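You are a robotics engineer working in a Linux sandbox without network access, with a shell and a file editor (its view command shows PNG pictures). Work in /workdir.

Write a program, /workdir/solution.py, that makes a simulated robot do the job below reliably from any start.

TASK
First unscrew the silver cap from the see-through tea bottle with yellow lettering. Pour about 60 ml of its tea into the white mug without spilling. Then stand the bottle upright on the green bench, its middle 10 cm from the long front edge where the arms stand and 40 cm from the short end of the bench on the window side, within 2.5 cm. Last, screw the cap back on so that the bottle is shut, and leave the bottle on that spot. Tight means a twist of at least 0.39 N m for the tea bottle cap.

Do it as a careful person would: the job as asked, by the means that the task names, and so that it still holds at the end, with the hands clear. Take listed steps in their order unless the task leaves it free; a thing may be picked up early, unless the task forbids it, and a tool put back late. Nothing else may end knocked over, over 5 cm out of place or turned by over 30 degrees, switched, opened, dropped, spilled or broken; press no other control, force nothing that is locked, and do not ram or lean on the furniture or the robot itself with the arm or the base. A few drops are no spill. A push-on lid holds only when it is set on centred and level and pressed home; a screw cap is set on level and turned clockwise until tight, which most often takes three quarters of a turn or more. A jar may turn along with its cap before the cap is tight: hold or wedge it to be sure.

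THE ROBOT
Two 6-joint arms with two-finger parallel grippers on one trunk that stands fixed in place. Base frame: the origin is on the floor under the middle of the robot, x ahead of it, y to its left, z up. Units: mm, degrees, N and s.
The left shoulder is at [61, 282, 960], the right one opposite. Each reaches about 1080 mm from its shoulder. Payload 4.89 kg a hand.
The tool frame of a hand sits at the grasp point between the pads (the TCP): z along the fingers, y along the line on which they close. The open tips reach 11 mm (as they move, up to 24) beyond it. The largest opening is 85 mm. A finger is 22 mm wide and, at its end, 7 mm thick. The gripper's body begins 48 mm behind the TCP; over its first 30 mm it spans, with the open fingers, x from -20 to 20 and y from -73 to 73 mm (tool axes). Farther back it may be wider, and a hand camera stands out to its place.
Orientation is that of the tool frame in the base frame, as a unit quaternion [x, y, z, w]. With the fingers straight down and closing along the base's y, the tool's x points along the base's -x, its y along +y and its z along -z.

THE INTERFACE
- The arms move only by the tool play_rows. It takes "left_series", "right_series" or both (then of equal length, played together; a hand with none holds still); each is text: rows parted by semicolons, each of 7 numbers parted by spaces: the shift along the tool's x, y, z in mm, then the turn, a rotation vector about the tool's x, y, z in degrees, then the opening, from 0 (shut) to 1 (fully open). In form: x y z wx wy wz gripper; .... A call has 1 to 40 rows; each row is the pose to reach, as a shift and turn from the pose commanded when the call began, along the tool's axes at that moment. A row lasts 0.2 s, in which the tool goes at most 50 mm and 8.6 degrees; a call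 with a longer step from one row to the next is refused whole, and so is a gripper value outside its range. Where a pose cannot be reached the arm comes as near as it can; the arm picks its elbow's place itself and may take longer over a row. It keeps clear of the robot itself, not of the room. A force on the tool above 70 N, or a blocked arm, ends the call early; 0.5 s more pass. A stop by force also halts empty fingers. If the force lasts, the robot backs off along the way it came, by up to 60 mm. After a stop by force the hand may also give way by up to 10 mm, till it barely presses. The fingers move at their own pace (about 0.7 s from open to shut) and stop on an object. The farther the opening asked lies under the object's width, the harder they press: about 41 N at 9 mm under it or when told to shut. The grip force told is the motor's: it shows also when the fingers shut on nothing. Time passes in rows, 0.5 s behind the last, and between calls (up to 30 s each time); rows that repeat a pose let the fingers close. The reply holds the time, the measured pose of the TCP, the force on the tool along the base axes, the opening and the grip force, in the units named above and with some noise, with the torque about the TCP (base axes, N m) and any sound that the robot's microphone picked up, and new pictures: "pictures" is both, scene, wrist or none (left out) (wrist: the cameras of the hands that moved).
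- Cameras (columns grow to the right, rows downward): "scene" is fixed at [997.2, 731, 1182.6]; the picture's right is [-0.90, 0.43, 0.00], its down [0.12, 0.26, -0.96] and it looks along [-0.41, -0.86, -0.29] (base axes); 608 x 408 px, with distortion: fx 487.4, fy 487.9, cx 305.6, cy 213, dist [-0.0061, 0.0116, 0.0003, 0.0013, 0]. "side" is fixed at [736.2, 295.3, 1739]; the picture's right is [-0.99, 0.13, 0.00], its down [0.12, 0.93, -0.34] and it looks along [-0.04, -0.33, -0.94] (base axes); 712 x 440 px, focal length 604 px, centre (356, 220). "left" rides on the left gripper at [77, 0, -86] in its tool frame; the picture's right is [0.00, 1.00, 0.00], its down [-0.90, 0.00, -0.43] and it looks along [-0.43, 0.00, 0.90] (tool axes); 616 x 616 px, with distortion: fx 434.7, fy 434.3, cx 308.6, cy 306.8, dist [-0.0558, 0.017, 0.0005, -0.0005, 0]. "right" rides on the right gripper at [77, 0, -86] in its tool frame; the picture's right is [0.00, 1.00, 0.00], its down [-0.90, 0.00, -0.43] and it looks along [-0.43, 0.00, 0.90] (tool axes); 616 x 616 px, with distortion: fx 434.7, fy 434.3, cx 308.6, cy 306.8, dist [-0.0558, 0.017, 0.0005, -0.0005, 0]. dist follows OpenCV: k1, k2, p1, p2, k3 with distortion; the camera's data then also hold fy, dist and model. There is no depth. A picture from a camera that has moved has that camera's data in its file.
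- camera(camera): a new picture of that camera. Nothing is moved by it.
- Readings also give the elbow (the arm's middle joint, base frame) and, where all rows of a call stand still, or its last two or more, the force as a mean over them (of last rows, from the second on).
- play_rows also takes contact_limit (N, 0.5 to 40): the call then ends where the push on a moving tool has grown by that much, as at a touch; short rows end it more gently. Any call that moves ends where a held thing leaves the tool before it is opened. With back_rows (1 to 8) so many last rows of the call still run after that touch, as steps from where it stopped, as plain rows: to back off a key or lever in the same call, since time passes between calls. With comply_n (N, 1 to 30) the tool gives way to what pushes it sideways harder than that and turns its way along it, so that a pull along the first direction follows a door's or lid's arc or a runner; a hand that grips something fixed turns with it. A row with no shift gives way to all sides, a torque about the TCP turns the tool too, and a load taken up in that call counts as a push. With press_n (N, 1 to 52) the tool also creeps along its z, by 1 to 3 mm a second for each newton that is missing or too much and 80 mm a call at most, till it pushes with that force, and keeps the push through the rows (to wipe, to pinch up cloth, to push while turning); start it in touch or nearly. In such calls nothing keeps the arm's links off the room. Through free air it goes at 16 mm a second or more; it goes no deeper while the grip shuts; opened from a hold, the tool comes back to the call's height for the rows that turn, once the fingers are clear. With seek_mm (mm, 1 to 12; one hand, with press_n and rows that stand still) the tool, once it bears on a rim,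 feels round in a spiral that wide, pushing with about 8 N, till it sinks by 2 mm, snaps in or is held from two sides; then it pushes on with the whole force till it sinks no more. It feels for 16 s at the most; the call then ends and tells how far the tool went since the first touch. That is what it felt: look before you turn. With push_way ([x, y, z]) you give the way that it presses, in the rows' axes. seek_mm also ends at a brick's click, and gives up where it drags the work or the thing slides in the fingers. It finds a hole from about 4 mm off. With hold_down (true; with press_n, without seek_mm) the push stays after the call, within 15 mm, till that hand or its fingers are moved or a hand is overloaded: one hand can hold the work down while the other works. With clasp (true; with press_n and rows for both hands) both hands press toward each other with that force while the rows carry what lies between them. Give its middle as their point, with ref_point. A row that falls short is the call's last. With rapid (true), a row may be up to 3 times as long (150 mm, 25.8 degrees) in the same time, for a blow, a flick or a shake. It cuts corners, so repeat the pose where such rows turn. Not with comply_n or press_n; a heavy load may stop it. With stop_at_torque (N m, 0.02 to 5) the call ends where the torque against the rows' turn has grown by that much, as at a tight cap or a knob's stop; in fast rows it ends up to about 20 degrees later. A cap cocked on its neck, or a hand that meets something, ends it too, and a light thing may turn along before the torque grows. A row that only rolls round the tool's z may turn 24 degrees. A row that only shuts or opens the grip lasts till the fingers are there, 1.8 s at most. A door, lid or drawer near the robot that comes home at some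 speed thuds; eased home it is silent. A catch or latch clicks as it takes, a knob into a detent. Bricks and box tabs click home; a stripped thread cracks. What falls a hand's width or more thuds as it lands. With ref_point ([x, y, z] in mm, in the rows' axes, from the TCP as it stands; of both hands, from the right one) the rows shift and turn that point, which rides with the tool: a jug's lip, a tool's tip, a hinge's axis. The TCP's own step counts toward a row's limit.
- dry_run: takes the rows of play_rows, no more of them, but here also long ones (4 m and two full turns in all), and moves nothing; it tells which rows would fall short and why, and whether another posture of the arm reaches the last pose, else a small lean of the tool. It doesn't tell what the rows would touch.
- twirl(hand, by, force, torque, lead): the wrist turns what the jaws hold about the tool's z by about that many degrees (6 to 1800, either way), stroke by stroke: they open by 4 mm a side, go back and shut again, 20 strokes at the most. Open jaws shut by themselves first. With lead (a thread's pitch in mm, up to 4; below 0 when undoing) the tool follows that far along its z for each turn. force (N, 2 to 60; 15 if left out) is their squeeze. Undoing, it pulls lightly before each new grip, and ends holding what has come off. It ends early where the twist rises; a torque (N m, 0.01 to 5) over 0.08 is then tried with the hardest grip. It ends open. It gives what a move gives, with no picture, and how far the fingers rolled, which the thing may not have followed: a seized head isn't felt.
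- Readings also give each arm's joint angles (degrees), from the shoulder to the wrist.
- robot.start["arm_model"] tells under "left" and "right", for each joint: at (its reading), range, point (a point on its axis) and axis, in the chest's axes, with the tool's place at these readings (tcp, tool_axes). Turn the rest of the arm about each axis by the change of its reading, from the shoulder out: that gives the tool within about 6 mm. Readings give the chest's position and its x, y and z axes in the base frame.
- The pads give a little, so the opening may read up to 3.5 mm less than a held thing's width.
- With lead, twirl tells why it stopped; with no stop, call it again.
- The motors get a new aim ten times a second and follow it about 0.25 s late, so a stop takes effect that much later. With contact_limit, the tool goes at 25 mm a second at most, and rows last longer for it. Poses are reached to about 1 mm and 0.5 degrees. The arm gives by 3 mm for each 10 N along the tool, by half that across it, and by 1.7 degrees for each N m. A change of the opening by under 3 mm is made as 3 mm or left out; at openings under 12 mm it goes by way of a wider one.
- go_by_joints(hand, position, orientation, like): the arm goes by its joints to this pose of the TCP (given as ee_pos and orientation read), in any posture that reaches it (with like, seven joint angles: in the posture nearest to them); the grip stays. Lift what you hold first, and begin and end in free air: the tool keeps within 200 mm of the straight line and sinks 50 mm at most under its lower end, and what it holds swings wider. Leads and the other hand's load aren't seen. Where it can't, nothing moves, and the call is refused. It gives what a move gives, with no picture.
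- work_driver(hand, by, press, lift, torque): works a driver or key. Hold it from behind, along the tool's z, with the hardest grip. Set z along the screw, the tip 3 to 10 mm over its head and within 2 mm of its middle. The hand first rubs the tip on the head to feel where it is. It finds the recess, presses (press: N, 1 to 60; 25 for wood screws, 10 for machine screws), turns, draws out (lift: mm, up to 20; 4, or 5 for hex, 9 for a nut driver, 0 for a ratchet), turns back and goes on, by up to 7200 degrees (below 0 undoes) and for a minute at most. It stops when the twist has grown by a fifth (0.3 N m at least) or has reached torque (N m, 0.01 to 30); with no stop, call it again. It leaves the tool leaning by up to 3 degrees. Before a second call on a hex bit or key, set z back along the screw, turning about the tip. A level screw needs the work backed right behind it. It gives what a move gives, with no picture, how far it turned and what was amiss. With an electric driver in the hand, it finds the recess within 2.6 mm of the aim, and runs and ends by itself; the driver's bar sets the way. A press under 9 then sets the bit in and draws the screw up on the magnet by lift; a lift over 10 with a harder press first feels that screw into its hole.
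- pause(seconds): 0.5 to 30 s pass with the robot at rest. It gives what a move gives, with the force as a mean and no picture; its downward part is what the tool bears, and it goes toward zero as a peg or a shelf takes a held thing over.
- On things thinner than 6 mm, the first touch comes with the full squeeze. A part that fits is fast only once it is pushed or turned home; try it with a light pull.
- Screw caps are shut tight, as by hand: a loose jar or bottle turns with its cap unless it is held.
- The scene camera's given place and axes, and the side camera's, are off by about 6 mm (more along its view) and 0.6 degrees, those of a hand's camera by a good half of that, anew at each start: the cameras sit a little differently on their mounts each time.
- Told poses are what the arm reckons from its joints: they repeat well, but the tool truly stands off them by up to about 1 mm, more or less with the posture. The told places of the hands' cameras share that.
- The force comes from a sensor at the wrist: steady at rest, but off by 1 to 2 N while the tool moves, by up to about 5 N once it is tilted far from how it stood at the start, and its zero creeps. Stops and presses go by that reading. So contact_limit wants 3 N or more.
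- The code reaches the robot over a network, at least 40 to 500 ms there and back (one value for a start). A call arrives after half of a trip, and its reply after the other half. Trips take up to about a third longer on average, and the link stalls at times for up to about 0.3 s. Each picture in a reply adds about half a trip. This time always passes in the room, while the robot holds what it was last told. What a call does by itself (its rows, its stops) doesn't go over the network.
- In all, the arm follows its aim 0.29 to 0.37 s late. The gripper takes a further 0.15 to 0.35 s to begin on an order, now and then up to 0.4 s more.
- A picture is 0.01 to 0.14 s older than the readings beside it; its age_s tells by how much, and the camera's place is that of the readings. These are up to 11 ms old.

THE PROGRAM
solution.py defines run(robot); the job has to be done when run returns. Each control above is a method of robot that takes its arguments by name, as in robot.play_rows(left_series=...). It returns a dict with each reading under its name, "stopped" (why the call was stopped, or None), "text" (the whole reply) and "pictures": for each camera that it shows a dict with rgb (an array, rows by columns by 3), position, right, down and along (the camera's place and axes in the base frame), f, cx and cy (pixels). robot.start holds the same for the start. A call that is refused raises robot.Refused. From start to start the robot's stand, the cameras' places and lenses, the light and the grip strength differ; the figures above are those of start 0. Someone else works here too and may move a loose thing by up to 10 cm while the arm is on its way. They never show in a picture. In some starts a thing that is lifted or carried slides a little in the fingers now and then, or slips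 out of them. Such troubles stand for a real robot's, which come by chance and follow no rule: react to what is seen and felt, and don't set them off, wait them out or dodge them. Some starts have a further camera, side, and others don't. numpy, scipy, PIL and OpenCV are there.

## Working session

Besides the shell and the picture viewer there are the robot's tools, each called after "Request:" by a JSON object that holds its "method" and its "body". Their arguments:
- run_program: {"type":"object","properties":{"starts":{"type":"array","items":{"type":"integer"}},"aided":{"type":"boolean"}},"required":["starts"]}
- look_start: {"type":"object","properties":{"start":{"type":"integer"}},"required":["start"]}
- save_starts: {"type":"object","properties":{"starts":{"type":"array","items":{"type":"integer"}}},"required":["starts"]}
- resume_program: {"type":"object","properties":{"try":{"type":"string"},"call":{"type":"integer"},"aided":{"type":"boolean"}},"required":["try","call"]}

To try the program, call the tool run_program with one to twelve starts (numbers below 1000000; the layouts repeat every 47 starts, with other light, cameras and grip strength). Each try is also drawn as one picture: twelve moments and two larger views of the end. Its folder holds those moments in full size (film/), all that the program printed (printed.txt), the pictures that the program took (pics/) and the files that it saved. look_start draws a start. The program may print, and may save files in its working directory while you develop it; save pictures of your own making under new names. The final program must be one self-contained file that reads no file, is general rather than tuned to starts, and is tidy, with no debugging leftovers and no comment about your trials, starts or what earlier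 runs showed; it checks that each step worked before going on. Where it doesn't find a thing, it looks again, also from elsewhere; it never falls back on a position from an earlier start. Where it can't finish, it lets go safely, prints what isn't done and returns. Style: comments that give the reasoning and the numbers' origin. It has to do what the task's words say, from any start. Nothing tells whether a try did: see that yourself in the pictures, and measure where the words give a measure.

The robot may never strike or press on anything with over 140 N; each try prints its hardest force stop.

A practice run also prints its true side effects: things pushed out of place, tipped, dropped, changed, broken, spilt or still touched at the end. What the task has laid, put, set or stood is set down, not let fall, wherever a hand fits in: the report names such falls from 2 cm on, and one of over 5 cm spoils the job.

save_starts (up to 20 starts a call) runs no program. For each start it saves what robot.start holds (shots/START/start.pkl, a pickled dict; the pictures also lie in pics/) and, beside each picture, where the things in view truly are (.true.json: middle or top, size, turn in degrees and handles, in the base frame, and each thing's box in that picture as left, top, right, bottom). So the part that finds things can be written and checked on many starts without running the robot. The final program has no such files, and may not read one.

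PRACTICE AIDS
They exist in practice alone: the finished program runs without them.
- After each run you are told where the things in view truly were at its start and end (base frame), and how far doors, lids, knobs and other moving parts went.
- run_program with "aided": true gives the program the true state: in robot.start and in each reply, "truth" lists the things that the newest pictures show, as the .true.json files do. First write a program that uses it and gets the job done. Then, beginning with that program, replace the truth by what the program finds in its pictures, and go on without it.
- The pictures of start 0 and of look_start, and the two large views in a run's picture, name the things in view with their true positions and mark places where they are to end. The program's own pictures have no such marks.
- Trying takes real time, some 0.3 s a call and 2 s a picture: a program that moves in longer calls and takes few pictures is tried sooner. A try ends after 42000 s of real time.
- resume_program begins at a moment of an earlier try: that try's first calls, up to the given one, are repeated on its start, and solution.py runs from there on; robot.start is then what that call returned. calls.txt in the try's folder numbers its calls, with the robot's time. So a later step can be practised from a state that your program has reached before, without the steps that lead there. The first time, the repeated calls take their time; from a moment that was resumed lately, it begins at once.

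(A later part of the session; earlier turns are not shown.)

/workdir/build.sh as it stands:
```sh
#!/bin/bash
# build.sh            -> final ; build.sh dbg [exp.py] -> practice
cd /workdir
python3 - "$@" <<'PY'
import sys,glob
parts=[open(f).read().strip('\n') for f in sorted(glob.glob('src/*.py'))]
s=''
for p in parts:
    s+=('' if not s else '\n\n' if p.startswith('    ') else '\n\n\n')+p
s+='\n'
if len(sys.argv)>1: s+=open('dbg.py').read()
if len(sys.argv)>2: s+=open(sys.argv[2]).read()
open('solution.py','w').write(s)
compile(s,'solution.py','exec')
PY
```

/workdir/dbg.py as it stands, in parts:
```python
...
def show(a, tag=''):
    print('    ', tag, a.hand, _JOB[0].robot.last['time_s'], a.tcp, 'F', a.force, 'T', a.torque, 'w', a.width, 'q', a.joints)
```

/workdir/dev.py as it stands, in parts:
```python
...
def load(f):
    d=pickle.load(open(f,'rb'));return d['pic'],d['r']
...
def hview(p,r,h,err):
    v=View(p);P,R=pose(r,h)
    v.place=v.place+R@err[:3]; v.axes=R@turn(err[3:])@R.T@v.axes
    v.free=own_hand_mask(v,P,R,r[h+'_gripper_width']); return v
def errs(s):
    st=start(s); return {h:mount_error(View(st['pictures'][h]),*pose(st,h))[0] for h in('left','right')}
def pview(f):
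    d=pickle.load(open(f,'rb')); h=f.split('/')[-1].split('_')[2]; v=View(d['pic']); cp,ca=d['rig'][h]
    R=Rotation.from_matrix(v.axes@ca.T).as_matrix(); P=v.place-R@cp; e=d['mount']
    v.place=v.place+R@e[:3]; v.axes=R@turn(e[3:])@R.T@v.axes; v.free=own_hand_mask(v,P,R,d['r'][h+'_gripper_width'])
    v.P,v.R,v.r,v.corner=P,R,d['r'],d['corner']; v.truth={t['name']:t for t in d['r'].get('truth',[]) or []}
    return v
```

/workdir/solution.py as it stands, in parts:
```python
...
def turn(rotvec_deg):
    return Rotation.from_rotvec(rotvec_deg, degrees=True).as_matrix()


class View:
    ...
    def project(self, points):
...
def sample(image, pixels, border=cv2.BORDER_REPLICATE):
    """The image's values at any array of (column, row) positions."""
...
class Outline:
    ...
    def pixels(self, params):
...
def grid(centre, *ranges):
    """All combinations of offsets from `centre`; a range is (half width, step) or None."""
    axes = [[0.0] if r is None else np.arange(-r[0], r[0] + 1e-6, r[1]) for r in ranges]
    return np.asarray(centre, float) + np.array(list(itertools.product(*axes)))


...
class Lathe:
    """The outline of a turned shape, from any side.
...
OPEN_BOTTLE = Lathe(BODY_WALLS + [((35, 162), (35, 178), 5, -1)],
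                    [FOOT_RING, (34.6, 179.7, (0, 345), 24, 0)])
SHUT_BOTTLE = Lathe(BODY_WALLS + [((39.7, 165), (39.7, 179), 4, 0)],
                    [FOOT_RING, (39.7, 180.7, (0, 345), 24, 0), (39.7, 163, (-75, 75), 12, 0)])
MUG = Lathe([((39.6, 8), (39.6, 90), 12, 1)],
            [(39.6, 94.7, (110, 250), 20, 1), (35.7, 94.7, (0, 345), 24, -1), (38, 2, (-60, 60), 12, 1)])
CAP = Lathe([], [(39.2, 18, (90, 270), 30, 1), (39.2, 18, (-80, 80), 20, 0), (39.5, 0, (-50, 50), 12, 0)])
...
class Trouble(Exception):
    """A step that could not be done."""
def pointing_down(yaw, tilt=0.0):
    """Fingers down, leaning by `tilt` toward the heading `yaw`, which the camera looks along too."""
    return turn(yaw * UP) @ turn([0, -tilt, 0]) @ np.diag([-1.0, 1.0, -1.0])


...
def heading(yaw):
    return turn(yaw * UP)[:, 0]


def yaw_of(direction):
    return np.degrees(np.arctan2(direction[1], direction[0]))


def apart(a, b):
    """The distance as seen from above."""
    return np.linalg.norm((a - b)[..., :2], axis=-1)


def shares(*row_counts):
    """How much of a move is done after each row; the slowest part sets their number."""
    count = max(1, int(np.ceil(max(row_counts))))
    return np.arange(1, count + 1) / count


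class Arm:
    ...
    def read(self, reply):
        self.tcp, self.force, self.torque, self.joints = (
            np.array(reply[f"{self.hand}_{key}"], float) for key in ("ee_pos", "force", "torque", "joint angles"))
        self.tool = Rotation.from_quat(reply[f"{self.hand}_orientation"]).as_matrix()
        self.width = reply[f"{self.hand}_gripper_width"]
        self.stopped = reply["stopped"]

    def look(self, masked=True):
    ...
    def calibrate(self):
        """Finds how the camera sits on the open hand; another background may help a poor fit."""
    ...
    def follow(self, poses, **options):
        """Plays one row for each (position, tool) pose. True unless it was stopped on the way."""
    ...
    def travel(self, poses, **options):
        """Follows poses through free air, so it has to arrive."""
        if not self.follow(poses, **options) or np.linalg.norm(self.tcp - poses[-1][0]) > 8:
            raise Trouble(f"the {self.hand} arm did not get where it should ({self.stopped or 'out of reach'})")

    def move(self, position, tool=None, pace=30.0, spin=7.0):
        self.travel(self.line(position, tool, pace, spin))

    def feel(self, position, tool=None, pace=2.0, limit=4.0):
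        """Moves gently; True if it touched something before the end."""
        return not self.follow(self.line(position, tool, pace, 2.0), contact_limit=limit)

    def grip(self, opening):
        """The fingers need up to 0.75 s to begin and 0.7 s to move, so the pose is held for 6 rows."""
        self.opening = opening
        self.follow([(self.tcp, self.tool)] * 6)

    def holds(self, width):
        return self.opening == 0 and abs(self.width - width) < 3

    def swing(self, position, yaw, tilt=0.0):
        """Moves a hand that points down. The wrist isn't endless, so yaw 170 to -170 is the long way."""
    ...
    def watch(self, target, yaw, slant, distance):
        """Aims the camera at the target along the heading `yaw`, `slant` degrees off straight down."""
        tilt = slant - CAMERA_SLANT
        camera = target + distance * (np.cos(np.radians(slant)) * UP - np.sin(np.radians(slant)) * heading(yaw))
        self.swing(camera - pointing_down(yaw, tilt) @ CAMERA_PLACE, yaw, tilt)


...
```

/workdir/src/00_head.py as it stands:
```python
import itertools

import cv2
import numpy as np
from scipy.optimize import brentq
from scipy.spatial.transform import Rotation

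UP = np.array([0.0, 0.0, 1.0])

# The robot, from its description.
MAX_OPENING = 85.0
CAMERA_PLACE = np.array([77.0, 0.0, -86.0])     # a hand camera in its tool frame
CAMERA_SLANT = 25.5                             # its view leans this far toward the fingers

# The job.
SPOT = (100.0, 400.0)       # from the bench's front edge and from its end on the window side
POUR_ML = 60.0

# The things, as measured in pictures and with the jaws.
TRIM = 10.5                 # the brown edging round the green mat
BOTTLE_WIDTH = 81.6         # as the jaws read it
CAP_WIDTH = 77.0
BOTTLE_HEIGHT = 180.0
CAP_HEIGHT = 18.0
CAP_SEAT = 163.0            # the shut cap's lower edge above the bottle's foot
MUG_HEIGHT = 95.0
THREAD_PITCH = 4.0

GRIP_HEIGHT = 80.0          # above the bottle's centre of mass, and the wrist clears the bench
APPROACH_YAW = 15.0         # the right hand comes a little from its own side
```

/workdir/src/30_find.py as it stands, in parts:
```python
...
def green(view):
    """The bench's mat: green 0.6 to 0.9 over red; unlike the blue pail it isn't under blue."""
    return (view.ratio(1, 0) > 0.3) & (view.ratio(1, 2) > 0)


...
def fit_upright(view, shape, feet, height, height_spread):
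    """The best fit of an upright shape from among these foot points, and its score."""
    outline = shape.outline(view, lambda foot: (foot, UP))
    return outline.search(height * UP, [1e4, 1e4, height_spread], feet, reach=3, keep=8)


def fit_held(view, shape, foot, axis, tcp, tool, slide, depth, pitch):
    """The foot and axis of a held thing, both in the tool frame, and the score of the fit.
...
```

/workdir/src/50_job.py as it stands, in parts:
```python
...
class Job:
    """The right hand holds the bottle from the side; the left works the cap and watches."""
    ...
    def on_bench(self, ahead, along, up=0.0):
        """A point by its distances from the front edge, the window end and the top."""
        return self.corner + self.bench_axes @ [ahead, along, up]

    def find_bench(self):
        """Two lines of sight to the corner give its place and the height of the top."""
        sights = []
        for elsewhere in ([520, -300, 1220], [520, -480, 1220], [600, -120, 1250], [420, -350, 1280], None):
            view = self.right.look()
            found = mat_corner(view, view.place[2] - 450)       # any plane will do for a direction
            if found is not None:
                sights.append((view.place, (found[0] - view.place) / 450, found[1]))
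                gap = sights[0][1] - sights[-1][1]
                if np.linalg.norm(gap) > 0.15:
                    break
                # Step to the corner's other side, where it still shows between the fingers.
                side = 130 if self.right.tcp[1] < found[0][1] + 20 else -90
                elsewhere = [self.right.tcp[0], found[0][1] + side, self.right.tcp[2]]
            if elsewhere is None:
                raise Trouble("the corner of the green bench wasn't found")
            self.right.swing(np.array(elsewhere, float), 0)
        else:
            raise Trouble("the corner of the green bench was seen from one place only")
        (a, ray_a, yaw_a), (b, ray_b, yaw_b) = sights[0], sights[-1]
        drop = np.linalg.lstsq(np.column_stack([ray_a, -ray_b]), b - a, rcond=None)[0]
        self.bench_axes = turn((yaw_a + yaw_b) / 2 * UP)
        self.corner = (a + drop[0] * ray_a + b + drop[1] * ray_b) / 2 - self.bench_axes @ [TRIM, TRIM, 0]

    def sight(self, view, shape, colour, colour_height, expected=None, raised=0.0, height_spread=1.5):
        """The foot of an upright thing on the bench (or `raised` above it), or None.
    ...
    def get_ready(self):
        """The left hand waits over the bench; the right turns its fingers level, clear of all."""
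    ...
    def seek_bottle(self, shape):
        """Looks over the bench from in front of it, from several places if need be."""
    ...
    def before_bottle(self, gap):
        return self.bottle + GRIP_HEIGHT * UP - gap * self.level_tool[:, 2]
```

View /workdir/v/a.png

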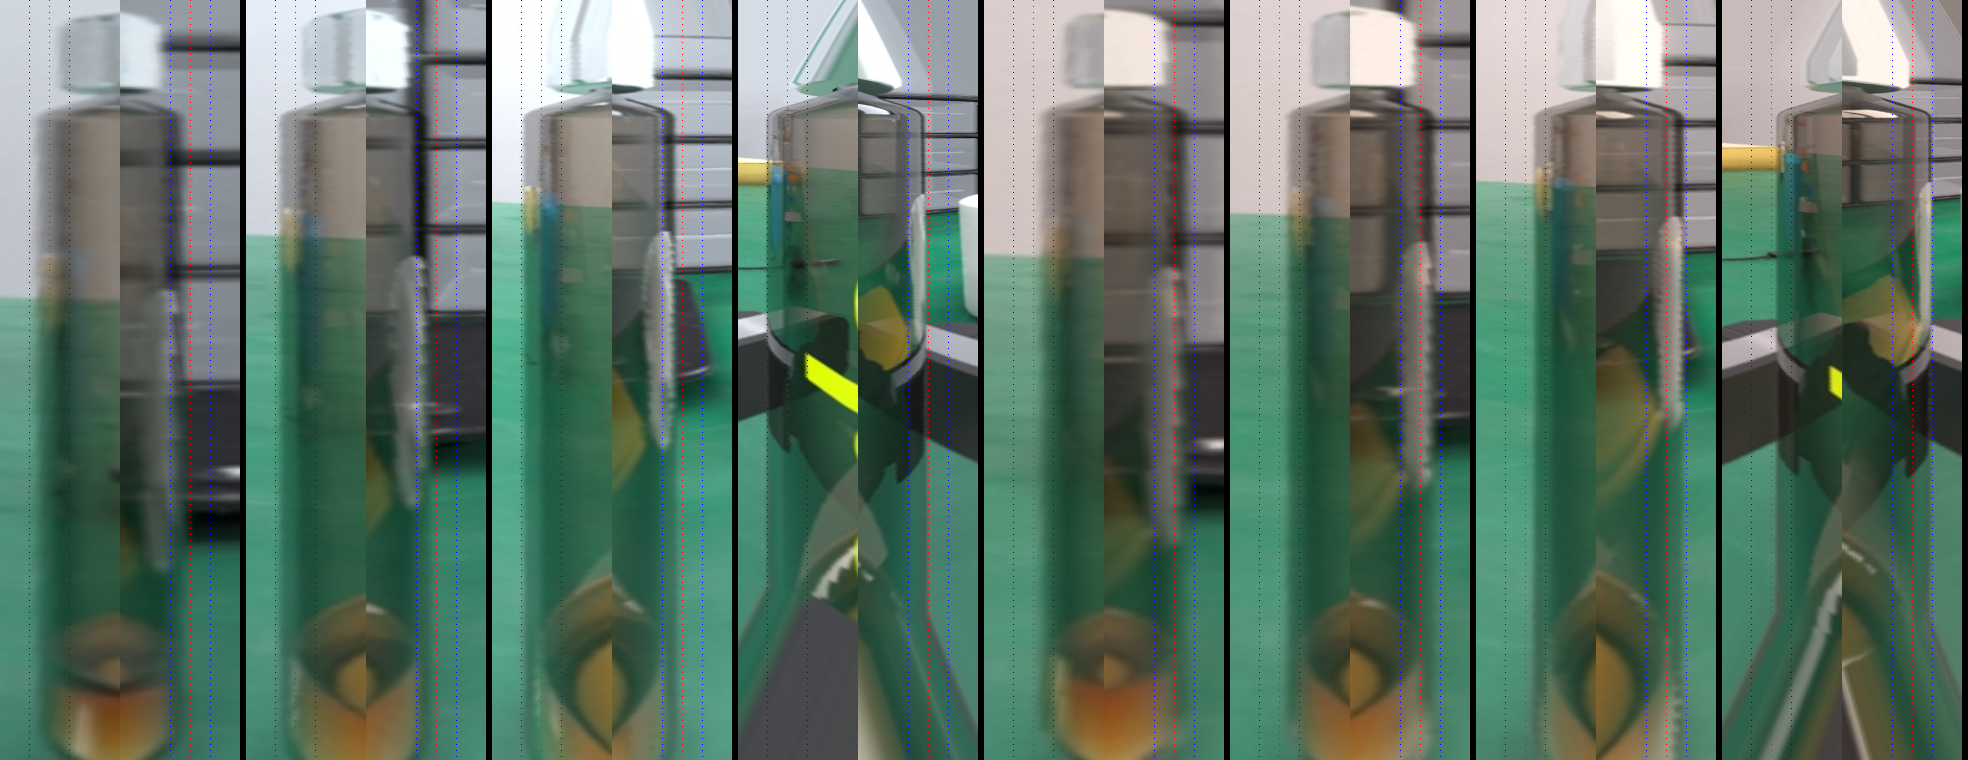

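```bash
cd /workdir && cat >> src/30_find.py <<'EOF'


def tea_in_bottle(view, foot):
    """Millilitres in the standing bottle, from the height of the amber patch.

    Its top is the far edge of the surface and its bottom the near edge of the bottle's floor.
    Taking both from one picture cancels what the camera and the foot are off by.
    """
    def height_of(span, heights):
        ring = Lathe([], [(INNER_RADIUS, 0, span, 41, 1)], colours=(1, -1, 0))
        outline = ring.outline(view, lambda rise: (foot + rise * UP, UP))
        at, normal, seen = outline.pixels(heights[:, None])
        slope = np.median(outline.slope(at, normal, 1.5, ring.sign) * seen, axis=1)
        return heights[slope.argmax()], slope.max()

    surface, contrast = height_of((115, 245), np.arange(2, 120, 0.1))
    floor, _ = height_of((-60, 60), np.arange(-3, 6, 0.1))
    return np.pi * INNER_RADIUS ** 2 * (surface - floor) / 1000 if contrast > 0.03 else None


def tea_kept(tilt):
    """Millilitres that stay in the bottle when it has been held at this tilt till the flow dies."""
    sin, cos = np.sin(np.radians(tilt)), np.cos(np.radians(tilt))
    heights = np.arange(2.5, BOTTLE_HEIGHT)
    radii = np.interp(heights, [153, 160], [INNER_RADIUS, MOUTH_RADIUS])
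    surface = (heights * cos - radii * sin)[heights > 160].max() + WEIR_HEAD
    fill = np.clip((surface - heights * cos) / sin / radii, -1, 1)
    return np.sum(radii ** 2 * (np.arccos(-fill) + fill * np.sqrt(1 - fill ** 2))) / 1000


def tilt_that_keeps(millilitres):
    return brentq(lambda tilt: tea_kept(tilt) - max(millilitres, 0.5), 5, 140)


def bare_mat(view, corner, bench_axes):
    """A function that tells how far bench points are from anything but bare mat in this picture."""
    cell = 2.0
    ahead, along = np.meshgrid(np.arange(0, 520, cell), np.arange(0, 900, cell), indexing="ij")
    points = corner + np.stack([ahead, along, 0 * ahead], axis=-1) @ bench_axes.T
    bare = sample(green(view) * view.free, view.project(points), cv2.BORDER_CONSTANT) > 0.7
    room = cell * cv2.distanceTransform(bare.astype(np.uint8), cv2.DIST_L2, 5)
    return lambda spots: sample(room, ((spots - corner) @ bench_axes)[..., 1::-1] / cell, cv2.BORDER_CONSTANT)
EOF
python3 - <<'EOF'
s=open('/workdir/src/00_head.py').read()
s=s.replace('''MUG_HEIGHT = 95.0
''','''MUG_HEIGHT = 95.0
INNER_RADIUS = 40.0
MOUTH_RADIUS = 33.0
WEIR_HEAD = 2.5             # the tea stands this high over the lip when the flow has all but died
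''').replace('''CAMERA_SLANT = 25.5 ''','''LEFT_BASE = np.array([60.0, 420.0, 0.0])        # the left arm's first axis
LEFT_REACH = 865.0                              # from there, with the fingers down over a bottle
CAMERA_SLANT = 25.5 ''')
open('/workdir/src/00_head.py','w').write(s)
EOF
cat >> src/50_job.py <<'EOF'

    def back_off(self, distance):
        """Draws the open right hand straight back, gently while its fingers are beside the bottle."""
        away = -self.right.tool[:, 2]
        self.right.move(self.right.tcp + 30 * away, pace=5)
        self.right.move(self.right.tcp + (distance - 30) * away)

    def grip_bottle(self, shape):
        """Closes in by stages with a new look at each, and starts over if the bottle has moved."""
        gaps = (220, 160, 110, 60, 30)
        for _ in range(5):
            if self.bottle is None:
                self.seek_bottle(shape)
            for gap in gaps:
                self.right.move(self.before_bottle(gap), self.level_tool, pace=30 if gap > 150 else 10)
                view, expected = self.right.look(), self.bottle
                self.bottle = self.sight(view, shape, amber, 10, expected)
                if self.bottle is None or apart(self.bottle, expected) > (8 if gap < 150 else 30):
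                    break
                if gap == 160:
                    self.tea = tea_in_bottle(view, self.bottle)
            else:
                self.corner[2] = self.bottle[2]      # from this near, the foot tells the height best
                self.right.feel(self.before_bottle(0), self.level_tool, pace=3)
                self.right.grip(0)
                if self.right.holds(BOTTLE_WIDTH):
                    self.held_foot, self.held_axis = np.array([-GRIP_HEIGHT, 0, 0]), np.array([1.0, 0, 0])
                    self.bottle = self.right.tcp * [1, 1, 0] + self.corner[2] * UP
                    return
                self.right.grip(1)
                gap = 0
            if gap < 220:
                self.back_off(220 - gap)
        raise Trouble("the bottle could not be gripped")

    # ---- the cap

    def wrist_yaw(self, joint_angle, place):
        """The left hand's yaw at which its last joint reads about this when it is over the place."""
        return joint_angle + yaw_of(place - LEFT_BASE) + 9

    def turn_cap(self, degrees, **options):
        """Turns the left hand along the thread, anticlockwise above 0. True unless it was stopped."""
        return self.left.follow([(self.left.tcp + share * degrees / 360 * THREAD_PITCH * UP,
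                                  turn(share * degrees * UP) @ self.left.tool)
                                 for share in shares(abs(degrees) / 8)], **options)

    def grip_cap(self, yaw, heights):
        """Comes down on the cap, with a look from each of the heights above it. False if it is gone."""
        raised = self.cap[2] - self.corner[2]
        for height in heights:
            self.left.swing(self.cap + (CAP_HEIGHT + height) * UP, yaw)
            expected, self.cap = self.cap, self.sight(self.left.look(), CAP, pale, CAP_HEIGHT, self.cap, raised)
            if self.cap is None or apart(self.cap, expected) > 12:
                return False
        self.left.feel(self.cap + CAP_HEIGHT * UP, pointing_down(yaw), pace=4)
        self.left.grip(0)
        return self.left.holds(CAP_WIDTH)

    def unscrew(self):
        self.cap = self.bottle + CAP_SEAT * UP
        yaw = self.wrist_yaw(-160, self.cap)
        if not self.grip_cap(yaw, (70, 30)):
            raise Trouble("the cap could not be gripped")
        for _ in range(4):
            self.turn_cap(320)
            here = self.left.tcp
            if not self.left.feel(here + 10 * UP, pace=1, limit=6):
                self.left.move(here + 60 * UP, pace=10)
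                return
            self.left.move(here)
            self.left.grip(1)
            self.left.swing(here, yaw)
            self.left.grip(0)
        raise Trouble("the cap did not come off")

    def cap_yaw(self, place):
        """Beside the bottle the left hand is narrowest toward it with its camera turned away."""
        return (yaw_of(self.bottle - place) + 190) % 360 - 190

    def park_cap(self, room):
        spots = grid(self.on_bench(220, 450), (180, 5), (300, 5), None)
        fit = apart(spots, LEFT_BASE) < LEFT_REACH
        for bottle in (self.bottle, self.goal):
            for behind in (0, 60, 120):              # the right hand lies behind the bottle
                fit &= apart(spots, bottle - behind * self.level_tool[:, 2]) > 135
        spots = spots[fit]
        spot = spots[np.argmax(np.minimum(room(spots), 65) - 0.03 * apart(spots, self.goal))]
        yaw = self.cap_yaw(spot)
        self.left.swing(spot + 260 * UP, yaw)
        self.left.move(spot + (CAP_HEIGHT + 20) * UP, pointing_down(yaw))
        self.left.feel(spot + (CAP_HEIGHT - 6) * UP)
        self.left.grip(1)
        self.left.move(spot + 260 * UP)
        self.cap = spot

    # ---- carrying and pouring

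    def hand_for(self, foot, tilt=0.0):
        """The right hand's pose that puts the held bottle's foot there, tilted to the left."""
        pitch = np.degrees(np.arcsin(self.held_axis[2]))
        tool = self.level_tool @ turn([0, 0, -tilt]) @ turn([0, pitch, 0])
        return foot - tool @ self.held_foot, tool

    def check_hold(self, view):
        """Measures with the left camera how the bottle has slid or swung in the right hand."""
        foot, axis, score = fit_held(view, OPEN_BOTTLE, np.array([-GRIP_HEIGHT - 25, 0, 0]), np.array([1.0, 0, 0]),
                                     self.right.tcp, self.right.tool, (36, 3), (9, 3), (24, 3))
        if score > 0.6:
            self.held_foot, self.held_axis = foot * [1, 0, 1], axis
        return score > 0.6

    def pouring_pose(self, tilt):
        """The lip comes down toward the mug's middle as the bottle tilts, its body clear of the rim."""
        upright = max(np.cos(np.radians(tilt)), 0)
        lip = (self.mug + (MUG_HEIGHT + 18 + 230 * upright ** 1.5) * UP
               + (6 + 100 * upright ** 2) * self.level_tool[:, 1])
        return self.hand_for(lip - self.level_tool @ turn([0, 0, -tilt]) @ [BOTTLE_HEIGHT, -35, 0], tilt)

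    def tilt_bottle(self, start, end, step):
        self.right.travel([self.pouring_pose(start + share * (end - start))
                           for share in shares(abs(end - start) / step)])

    def watch_mug(self):
        yaw = yaw_of(self.mug - LEFT_BASE) - 8
        self.left.watch(self.mug + 170 * UP + 70 * heading(yaw), yaw, 50, 420)

    def pour(self, keep):
        self.right.move(self.right.tcp + 30 * UP, pace=6)
        self.right.move(self.right.tcp + 130 * UP, pace=15)
        self.right.move(*self.pouring_pose(0), pace=20)
        self.watch_mug()
        view = self.left.look()
        self.mug = self.sight(view, MUG, pale, 80, self.mug)
        self.check_hold(view)
        first, last = tilt_that_keeps(self.tea) - 6, tilt_that_keeps(keep)
        self.right.move(*self.pouring_pose(0), pace=10)
        self.tilt_bottle(0, 45, 2.5)
        self.check_hold(self.left.look())
        self.tilt_bottle(45, first, 2)
        view = self.left.look()
        self.mug = self.sight(view, MUG, pale, 80, self.mug)
        self.check_hold(view)
        self.right.move(*self.pouring_pose(first), pace=3)
        self.tilt_bottle(first, last, 0.25)
        self.right.read(self.robot.pause(seconds=8))
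        self.left.look()
        self.tilt_bottle(last, 0, 2.5)
        self.sight(self.left.look(), MUG, pale, 80, self.mug)

    def stand_bottle(self, spot):
        self.left.watch(spot + 120 * UP, -95, 50, 400)
        self.right.move(*self.hand_for(spot + 165 * UP), pace=20)
        for height in (60, 15):
            self.right.move(*self.hand_for(spot + height * UP), pace=10)
            self.check_hold(self.left.look())
        self.right.move(*self.hand_for(spot + 15 * UP), pace=5, spin=2)
        self.right.feel(*self.hand_for(spot - 15 * UP), limit=5)
        self.right.grip(1)
        self.back_off(160)
        self.bottle = spot
EOF
python3 - <<'EOF'
s=open('/workdir/src/50_job.py').read()
s=s.replace('''[TRIM, TRIM, 0]
''','''[TRIM, TRIM, 0]
        self.goal = self.on_bench(*SPOT)
''')
open('/workdir/src/50_job.py','w').write(s)
s=open('/workdir/dbg.py').read()
s+='''_tea = tea_in_bottle
def tea_in_bottle(*a):
    r = _tea(*a); print('   TEA', r); return r
'''
open('/workdir/dbg.py','w').write(s)
EOF
cat > x2.py <<'EOF'
def run(robot):
    j=Job(robot)
    j.left.calibrate(); j.right.calibrate(); j.find_bench(); print(j.corner,yaw_of(j.bench_axes[:,0]))
    j.get_ready()
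    j.seek_bottle(SHUT_BOTTLE)
    j.mug=j.sight(j.right.look(),MUG,pale,80)
    j.grip_bottle(SHUT_BOTTLE); show(j.right)
    room=bare_mat(j.left.look(),j.corner,j.bench_axes)
    tc=j.turn_cap
    def tc2(d,**k):
        for i in range(4): tc(d/4,**k); show(j.left)
    j.turn_cap=tc2
    j.unscrew(); show(j.left); j.turn_cap=tc
    j.park_cap(room); print(j.cap, room(j.cap[None])); show(j.left)
    t0=j.tea
    j.pour(t0-60); print(tilt_that_keeps(t0-60))
    j.stand_bottle(j.goal)
    j.grip_bottle(OPEN_BOTTLE); print('POURED',t0-j.tea); show(j.right)
    yaw=j.wrist_yaw(160,j.bottle)
    j.left.swing(j.bottle+250*UP,yaw); j.left.look(); j.left.swing(j.bottle+210*UP,yaw); j.left.look(); j.left.swing(j.bottle+260*UP,yaw)
    yaw=j.cap_yaw(j.cap); j.left.swing(j.cap+260*UP,yaw)
    print(j.grip_cap(yaw,(150,70,30))); show(j.left)
    j.left.move(j.left.tcp+240*UP,pace=20)
    j.left.swing(j.bottle+250*UP,j.wrist_yaw(160,j.bottle)); show(j.left)
    fit_held(j.left.look(),CAP,np.array([0,0,18.]),np.array([0,0,-1.]),j.left.tcp,j.left.tool,(8,2),(8,2),(12,3))
EOF
./build.sh dbg x2.py; python3 -c "
exec(open('/workdir/solution.py').read())
for t in (60,70,80,84,86,88,90,91,92,94,96,100): print(t,round(tea_kept(t),1))
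print(tilt_that_keeps(0))"; cat > t18.py <<'EOF'
from dev import *
for n in range(7,12):
    v=pview(glob.glob(f'runs/014_start1/p_{n:02d}_*')[0]); f,q=fit_upright(v,SHUT_BOTTLE,grid([690,-20,760],(6,1),(6,1),None),760,1.5); print(tea_in_bottle(v,f))
E=errs(0)
for f,sh,t in (('004_start0/p_02_right_200',SHUT_BOTTLE,[740,30,760]),('004_start0/p_03_right_110',SHUT_BOTTLE,[740,30,760]),('004_start0/p_04_right_50',SHUT_BOTTLE,[740,30,760]),('008_start0/p_37_right_end',OPEN_BOTTLE,[776,109,760])):
    p,r=load(f'runs/{f}.pkl');v=hview(p,r,'right',E['right']); f,q=fit_upright(v,sh,grid(t,(6,1),(6,1),None),760,1.5); print(tea_in_bottle(v,f))
EOF
python3 t18.py
```

```text
60 617.3
70 461.4
80 238.7
84 156.0
86 118.2
88 83.5
90 52.9
91 42.1
92 32.5
94 18.4
96 12.5
100 8.0
127.17167061731493
126.66901579274055
119.12919342412505
114.60530000295573
117.11857412582756
121.64246754699688
118.12388377497632
109.57875175721207
51.77344693115982Traceback (most recent call last):
  File "<string>", line 4, in <module>
    print(tilt_that_keeps(0))
          ~~~~~~~~~~~~~~~^^^
  File "<string>", line 397, in tilt_that_keeps
    r = _zeros._brentq(f, a, b, xtol, rtol, maxiter, args, full_output, disp)
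ValueError: f(a) and f(b) must have different signs
```

```bash
cd /workdir && python3 - <<'EOF'
s=open('/workdir/src/30_find.py').read()
s=s.replace("return brentq(lambda tilt: tea_kept(tilt) - max(millilitres, 0.5), 5, 140)","tilts = np.arange(110, 20, -0.25)\n    return np.interp(millilitres, [tea_kept(tilt) for tilt in tilts], tilts)")
s=s.replace("(surface - floor) / 1000 if","(surface - floor - 2.4) / 1000 if")
open('/workdir/src/30_find.py','w').write(s)
s=open('/workdir/src/00_head.py').read()
s=s.replace("from scipy.optimize import brentq\n","")
open('/workdir/src/00_head.py','w').write(s)
EOF
./build.sh dbg x2.py; python3 -c "
exec(open('/workdir/solution.py').read())
print([round(tea_kept(t),1) for t in range(90,111)]); print(tilt_that_keeps(0),tilt_that_keeps(46))"
```

```text
[np.float64(52.9), np.float64(42.1), np.float64(32.5), np.float64(24.3), np.float64(18.4), np.float64(14.8), np.float64(12.5), np.float64(10.8), np.float64(9.6), np.float64(8.7), np.float64(8.0), np.float64(7.5), np.float64(7.0), np.float64(6.7), np.float64(6.4), np.float64(6.2), np.float64(6.0), np.float64(5.9), np.float64(5.8), np.float64(5.8), np.float64(5.8)]
110.0 90.62711718118291
```

Request:
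{"method": "run_program", "body": {"starts": [1], "aided": true}}

```text
start 1: the program ran to its end; ended at 211 s after 102 calls; force stops 0; side effects: bottle is still touched; bottle cap is still touched; picture: runs/015_start1/film.png
truly, at the start (base frame, mm): tea bottle middle [690.0, -20.0, 850.0], turned -90.0 degrees; mug middle [840.0, -168.0, 807.0], turned -90.0 degrees; right bench end top [730.0, 40.0, 760.0], turned -90.0 degrees; tea bottle cap middle [690.0, -20.0, 933.0], turned -90.0 degrees; power bank middle [655.0, 270.0, 771.0], turned -98.0 degrees; used blue glove middle [767.0, 370.0, 813.0]; earphone cord middle [761.0, 262.0, 761.0]; earphone middle [693.0, 362.0, 767.0], turned -85.0 degrees; teal scrap pail middle [764.0, 374.0, 813.0], turned -90.0 degrees
truly, at the end (base frame, mm): tea bottle middle [703.0, 52.0, 850.0], turned -90.0 degrees; mug middle [840.0, -168.0, 807.0], turned -90.0 degrees; right bench end top [730.0, 40.0, 760.0], turned -90.0 degrees; tea bottle cap middle [705.0, 51.0, 1001.0], turned -112.0 degrees; parts scale tare button middle [884.0, -45.0, 779.0], slid to -0.0 (shut 0.0, open 2.0); earphone jack middle [866.0, 200.0, 763.0], turned -90.0 degrees; earphone cord middle [761.0, 262.0, 761.0]; power bank middle [655.0, 270.0, 771.0], turned -98.0 degrees; parts scale middle [970.0, 10.0, 769.0], turned -90.0 degrees; microfibre cloth middle [729.0, -228.0, 763.0], its own corners [[670.0, -165.0, 765.0], [669.0, -281.0, 765.0], [784.0, -290.0, 763.0], [786.0, -173.0, 763.0]], 100% lying open; earphone middle [693.0, 362.0, 767.0], turned -85.0 degrees; used blue glove middle [767.0, 370.0, 813.0]; teal scrap pail middle [764.0, 374.0, 813.0], turned -90.0 degrees; parts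 scoop middle [960.0, -250.0, 776.0], turned 0.0 degrees
truly, parts that move: parts scale tare button slides from 0 (shut) to 2 (open) mm: -0 at the start, -0 to -0 on the way, -0 at the end; top left parts cabinet drawer slides from 0 (shut) to 125 (open) mm: 0 at the start, 0 to 0 on the way, 0 at the end; second left parts cabinet drawer slides from 0 (shut) to 125 (open) mm: 0 at the start, 0 to 0 on the way, 0 at the end; bottom left parts cabinet drawer slides from 0 (shut) to 125 (open) mm: 0 at the start, 0 to 0 on the way, 0 at the end; top right parts cabinet drawer slides from 0 (shut) to 125 (open) mm: 0 at the start, 0 to 0 on the way, 0 at the end; second right parts cabinet drawer slides from 0 (shut) to 125 (open) mm: 0 at the start, 0 to 0 on the way, 0 at the end; top third parts cabinet drawer slides from 0 (shut) to 125 (open) mm: 0 at the start, 0 to 0 on the way, 0 at the end; second third parts cabinet drawer slides from 0 (shut) to 125 (open) mm: 0 at the start, 0 to 0 on the way, 0 at the end
 pour 78.4
   p_15_left_pour 90.4 MUG [ 839.95 -151.91  760.03] q 0.91 ([840.0, -168.0, 807.0], 0)
   p_15_left_pour 90.4 held OPEN_BOTTLE mid [ 9.87  0.45 -1.17] axis [89.12  0.32  0.82] q 0.71 (array([ 8.4 ,  0.05, -0.27]), 0)
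   p_16_left_pour 96.4 held OPEN_BOTTLE mid [-19.01   0.35  17.25] axis [ 73.38  -0.04 -16.62] q 0.55 (array([ 7.92, -0.27,  0.08]), 45)
   p_17_left_pour 101.2 MUG [ 840.09 -151.33  760.23] q 0.90 ([840.0, -168.0, 807.0], 0)
   p_17_left_pour 101.2 held OPEN_BOTTLE mid [11.96 -0.36  1.18] axis [88.92  0.29 -1.04] q 0.77 (array([ 8.27, -0.52,  0.29]), 80)
   p_19_left_pour 128.4 MUG [ 840.29 -151.4   760.31] q 0.90 ([840.0, -168.0, 807.0], 0)
90.02354613606197
> stand_bottle 128.4
   p_20_left_stand_bottle 139.6 held OPEN_BOTTLE mid [10.72  0.52 -1.57] axis [89.45 -0.55 -0.01] q 0.78 (array([8.51, 0.36, 0.56]), 1)
   p_21_left_stand_bottle 141.9 held OPEN_BOTTLE mid [ 2.7   0.25 -0.64] axis [88.14 -0.6   1.76] q 0.76 (array([ 8.5 , -0.06,  0.39]), 0)
   stop 146.9 play_rows stopped in row 14 (right hand): the force on the tool changed by as much as was asked; the commanded pose now 
> grip_bottle 153.3
   p_22_right_grip_bottle 154.7 OPEN_BOTTLE [702.89  53.86 758.51] q 0.90 ([703.0, 53.0, 850.0], 0)
   p_23_right_grip_bottle 156.3 OPEN_BOTTLE [702.45  54.14 758.58] q 0.84 ([703.0, 53.0, 850.0], 0)
   TEA 51.27079210658546
   p_24_right_grip_bottle 158.4 OPEN_BOTTLE [702.13  53.83 758.81] q 0.86 ([703.0, 53.0, 850.0], 0)
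   p_25_right_grip_bottle 160.7 OPEN_BOTTLE [701.54  53.73 759.91] q 0.88 ([703.0, 53.0, 850.0], 0)
   p_26_right_grip_bottle 162.4 OPEN_BOTTLE [700.66  53.55 759.47] q 0.73 ([703.0, 53.0, 850.0], 0)
POURED 61.32388859807283
      right 167.8 [703.   52.3 840.9] F [-2.2 -4.9  3.7] T [-0.19  0.45  0.66] w 81.8 q [  31.7   48.     0.    92.8   51.1 -106.9   -0.3]
   p_29_left_grip_cap 189.5 CAP [802.68 134.84 758.76] q 0.98 ([805.0, 137.0, 769.0], 0)
   p_30_left_grip_cap 191.3 CAP [802.53 134.83 758.56] q 0.99 ([805.0, 137.0, 769.0], 0)
   p_31_left_grip_cap 193.0 CAP [802.26 134.88 759.14] q 0.99 ([805.0, 137.0, 769.0], 0)
True
      left 198.2 [803.9 136.3 776.5] F [-1.  -0.7  0.5] T [ 0.11 -0.11 -0.02] w 77.7 q [  11.2   53.8    0.    65.5  119.3   90.  -128.7]
      left 210.6 [ 703.3   52.3 1008.7] F [-0.7 -0.5 -0.6] T [ 0.09 -0.09 -0.01] w 77.7 q [ 19.5  34.5   0.   64.2  98.9  90.4 158.2]
   p_32_left_run 210.6 held CAP mid [0.41 0.13 9.05] axis [  0.08   0.04 -89.91] q 1.00 (array([ 4.17, -2.05,  8.35]), 1)
```

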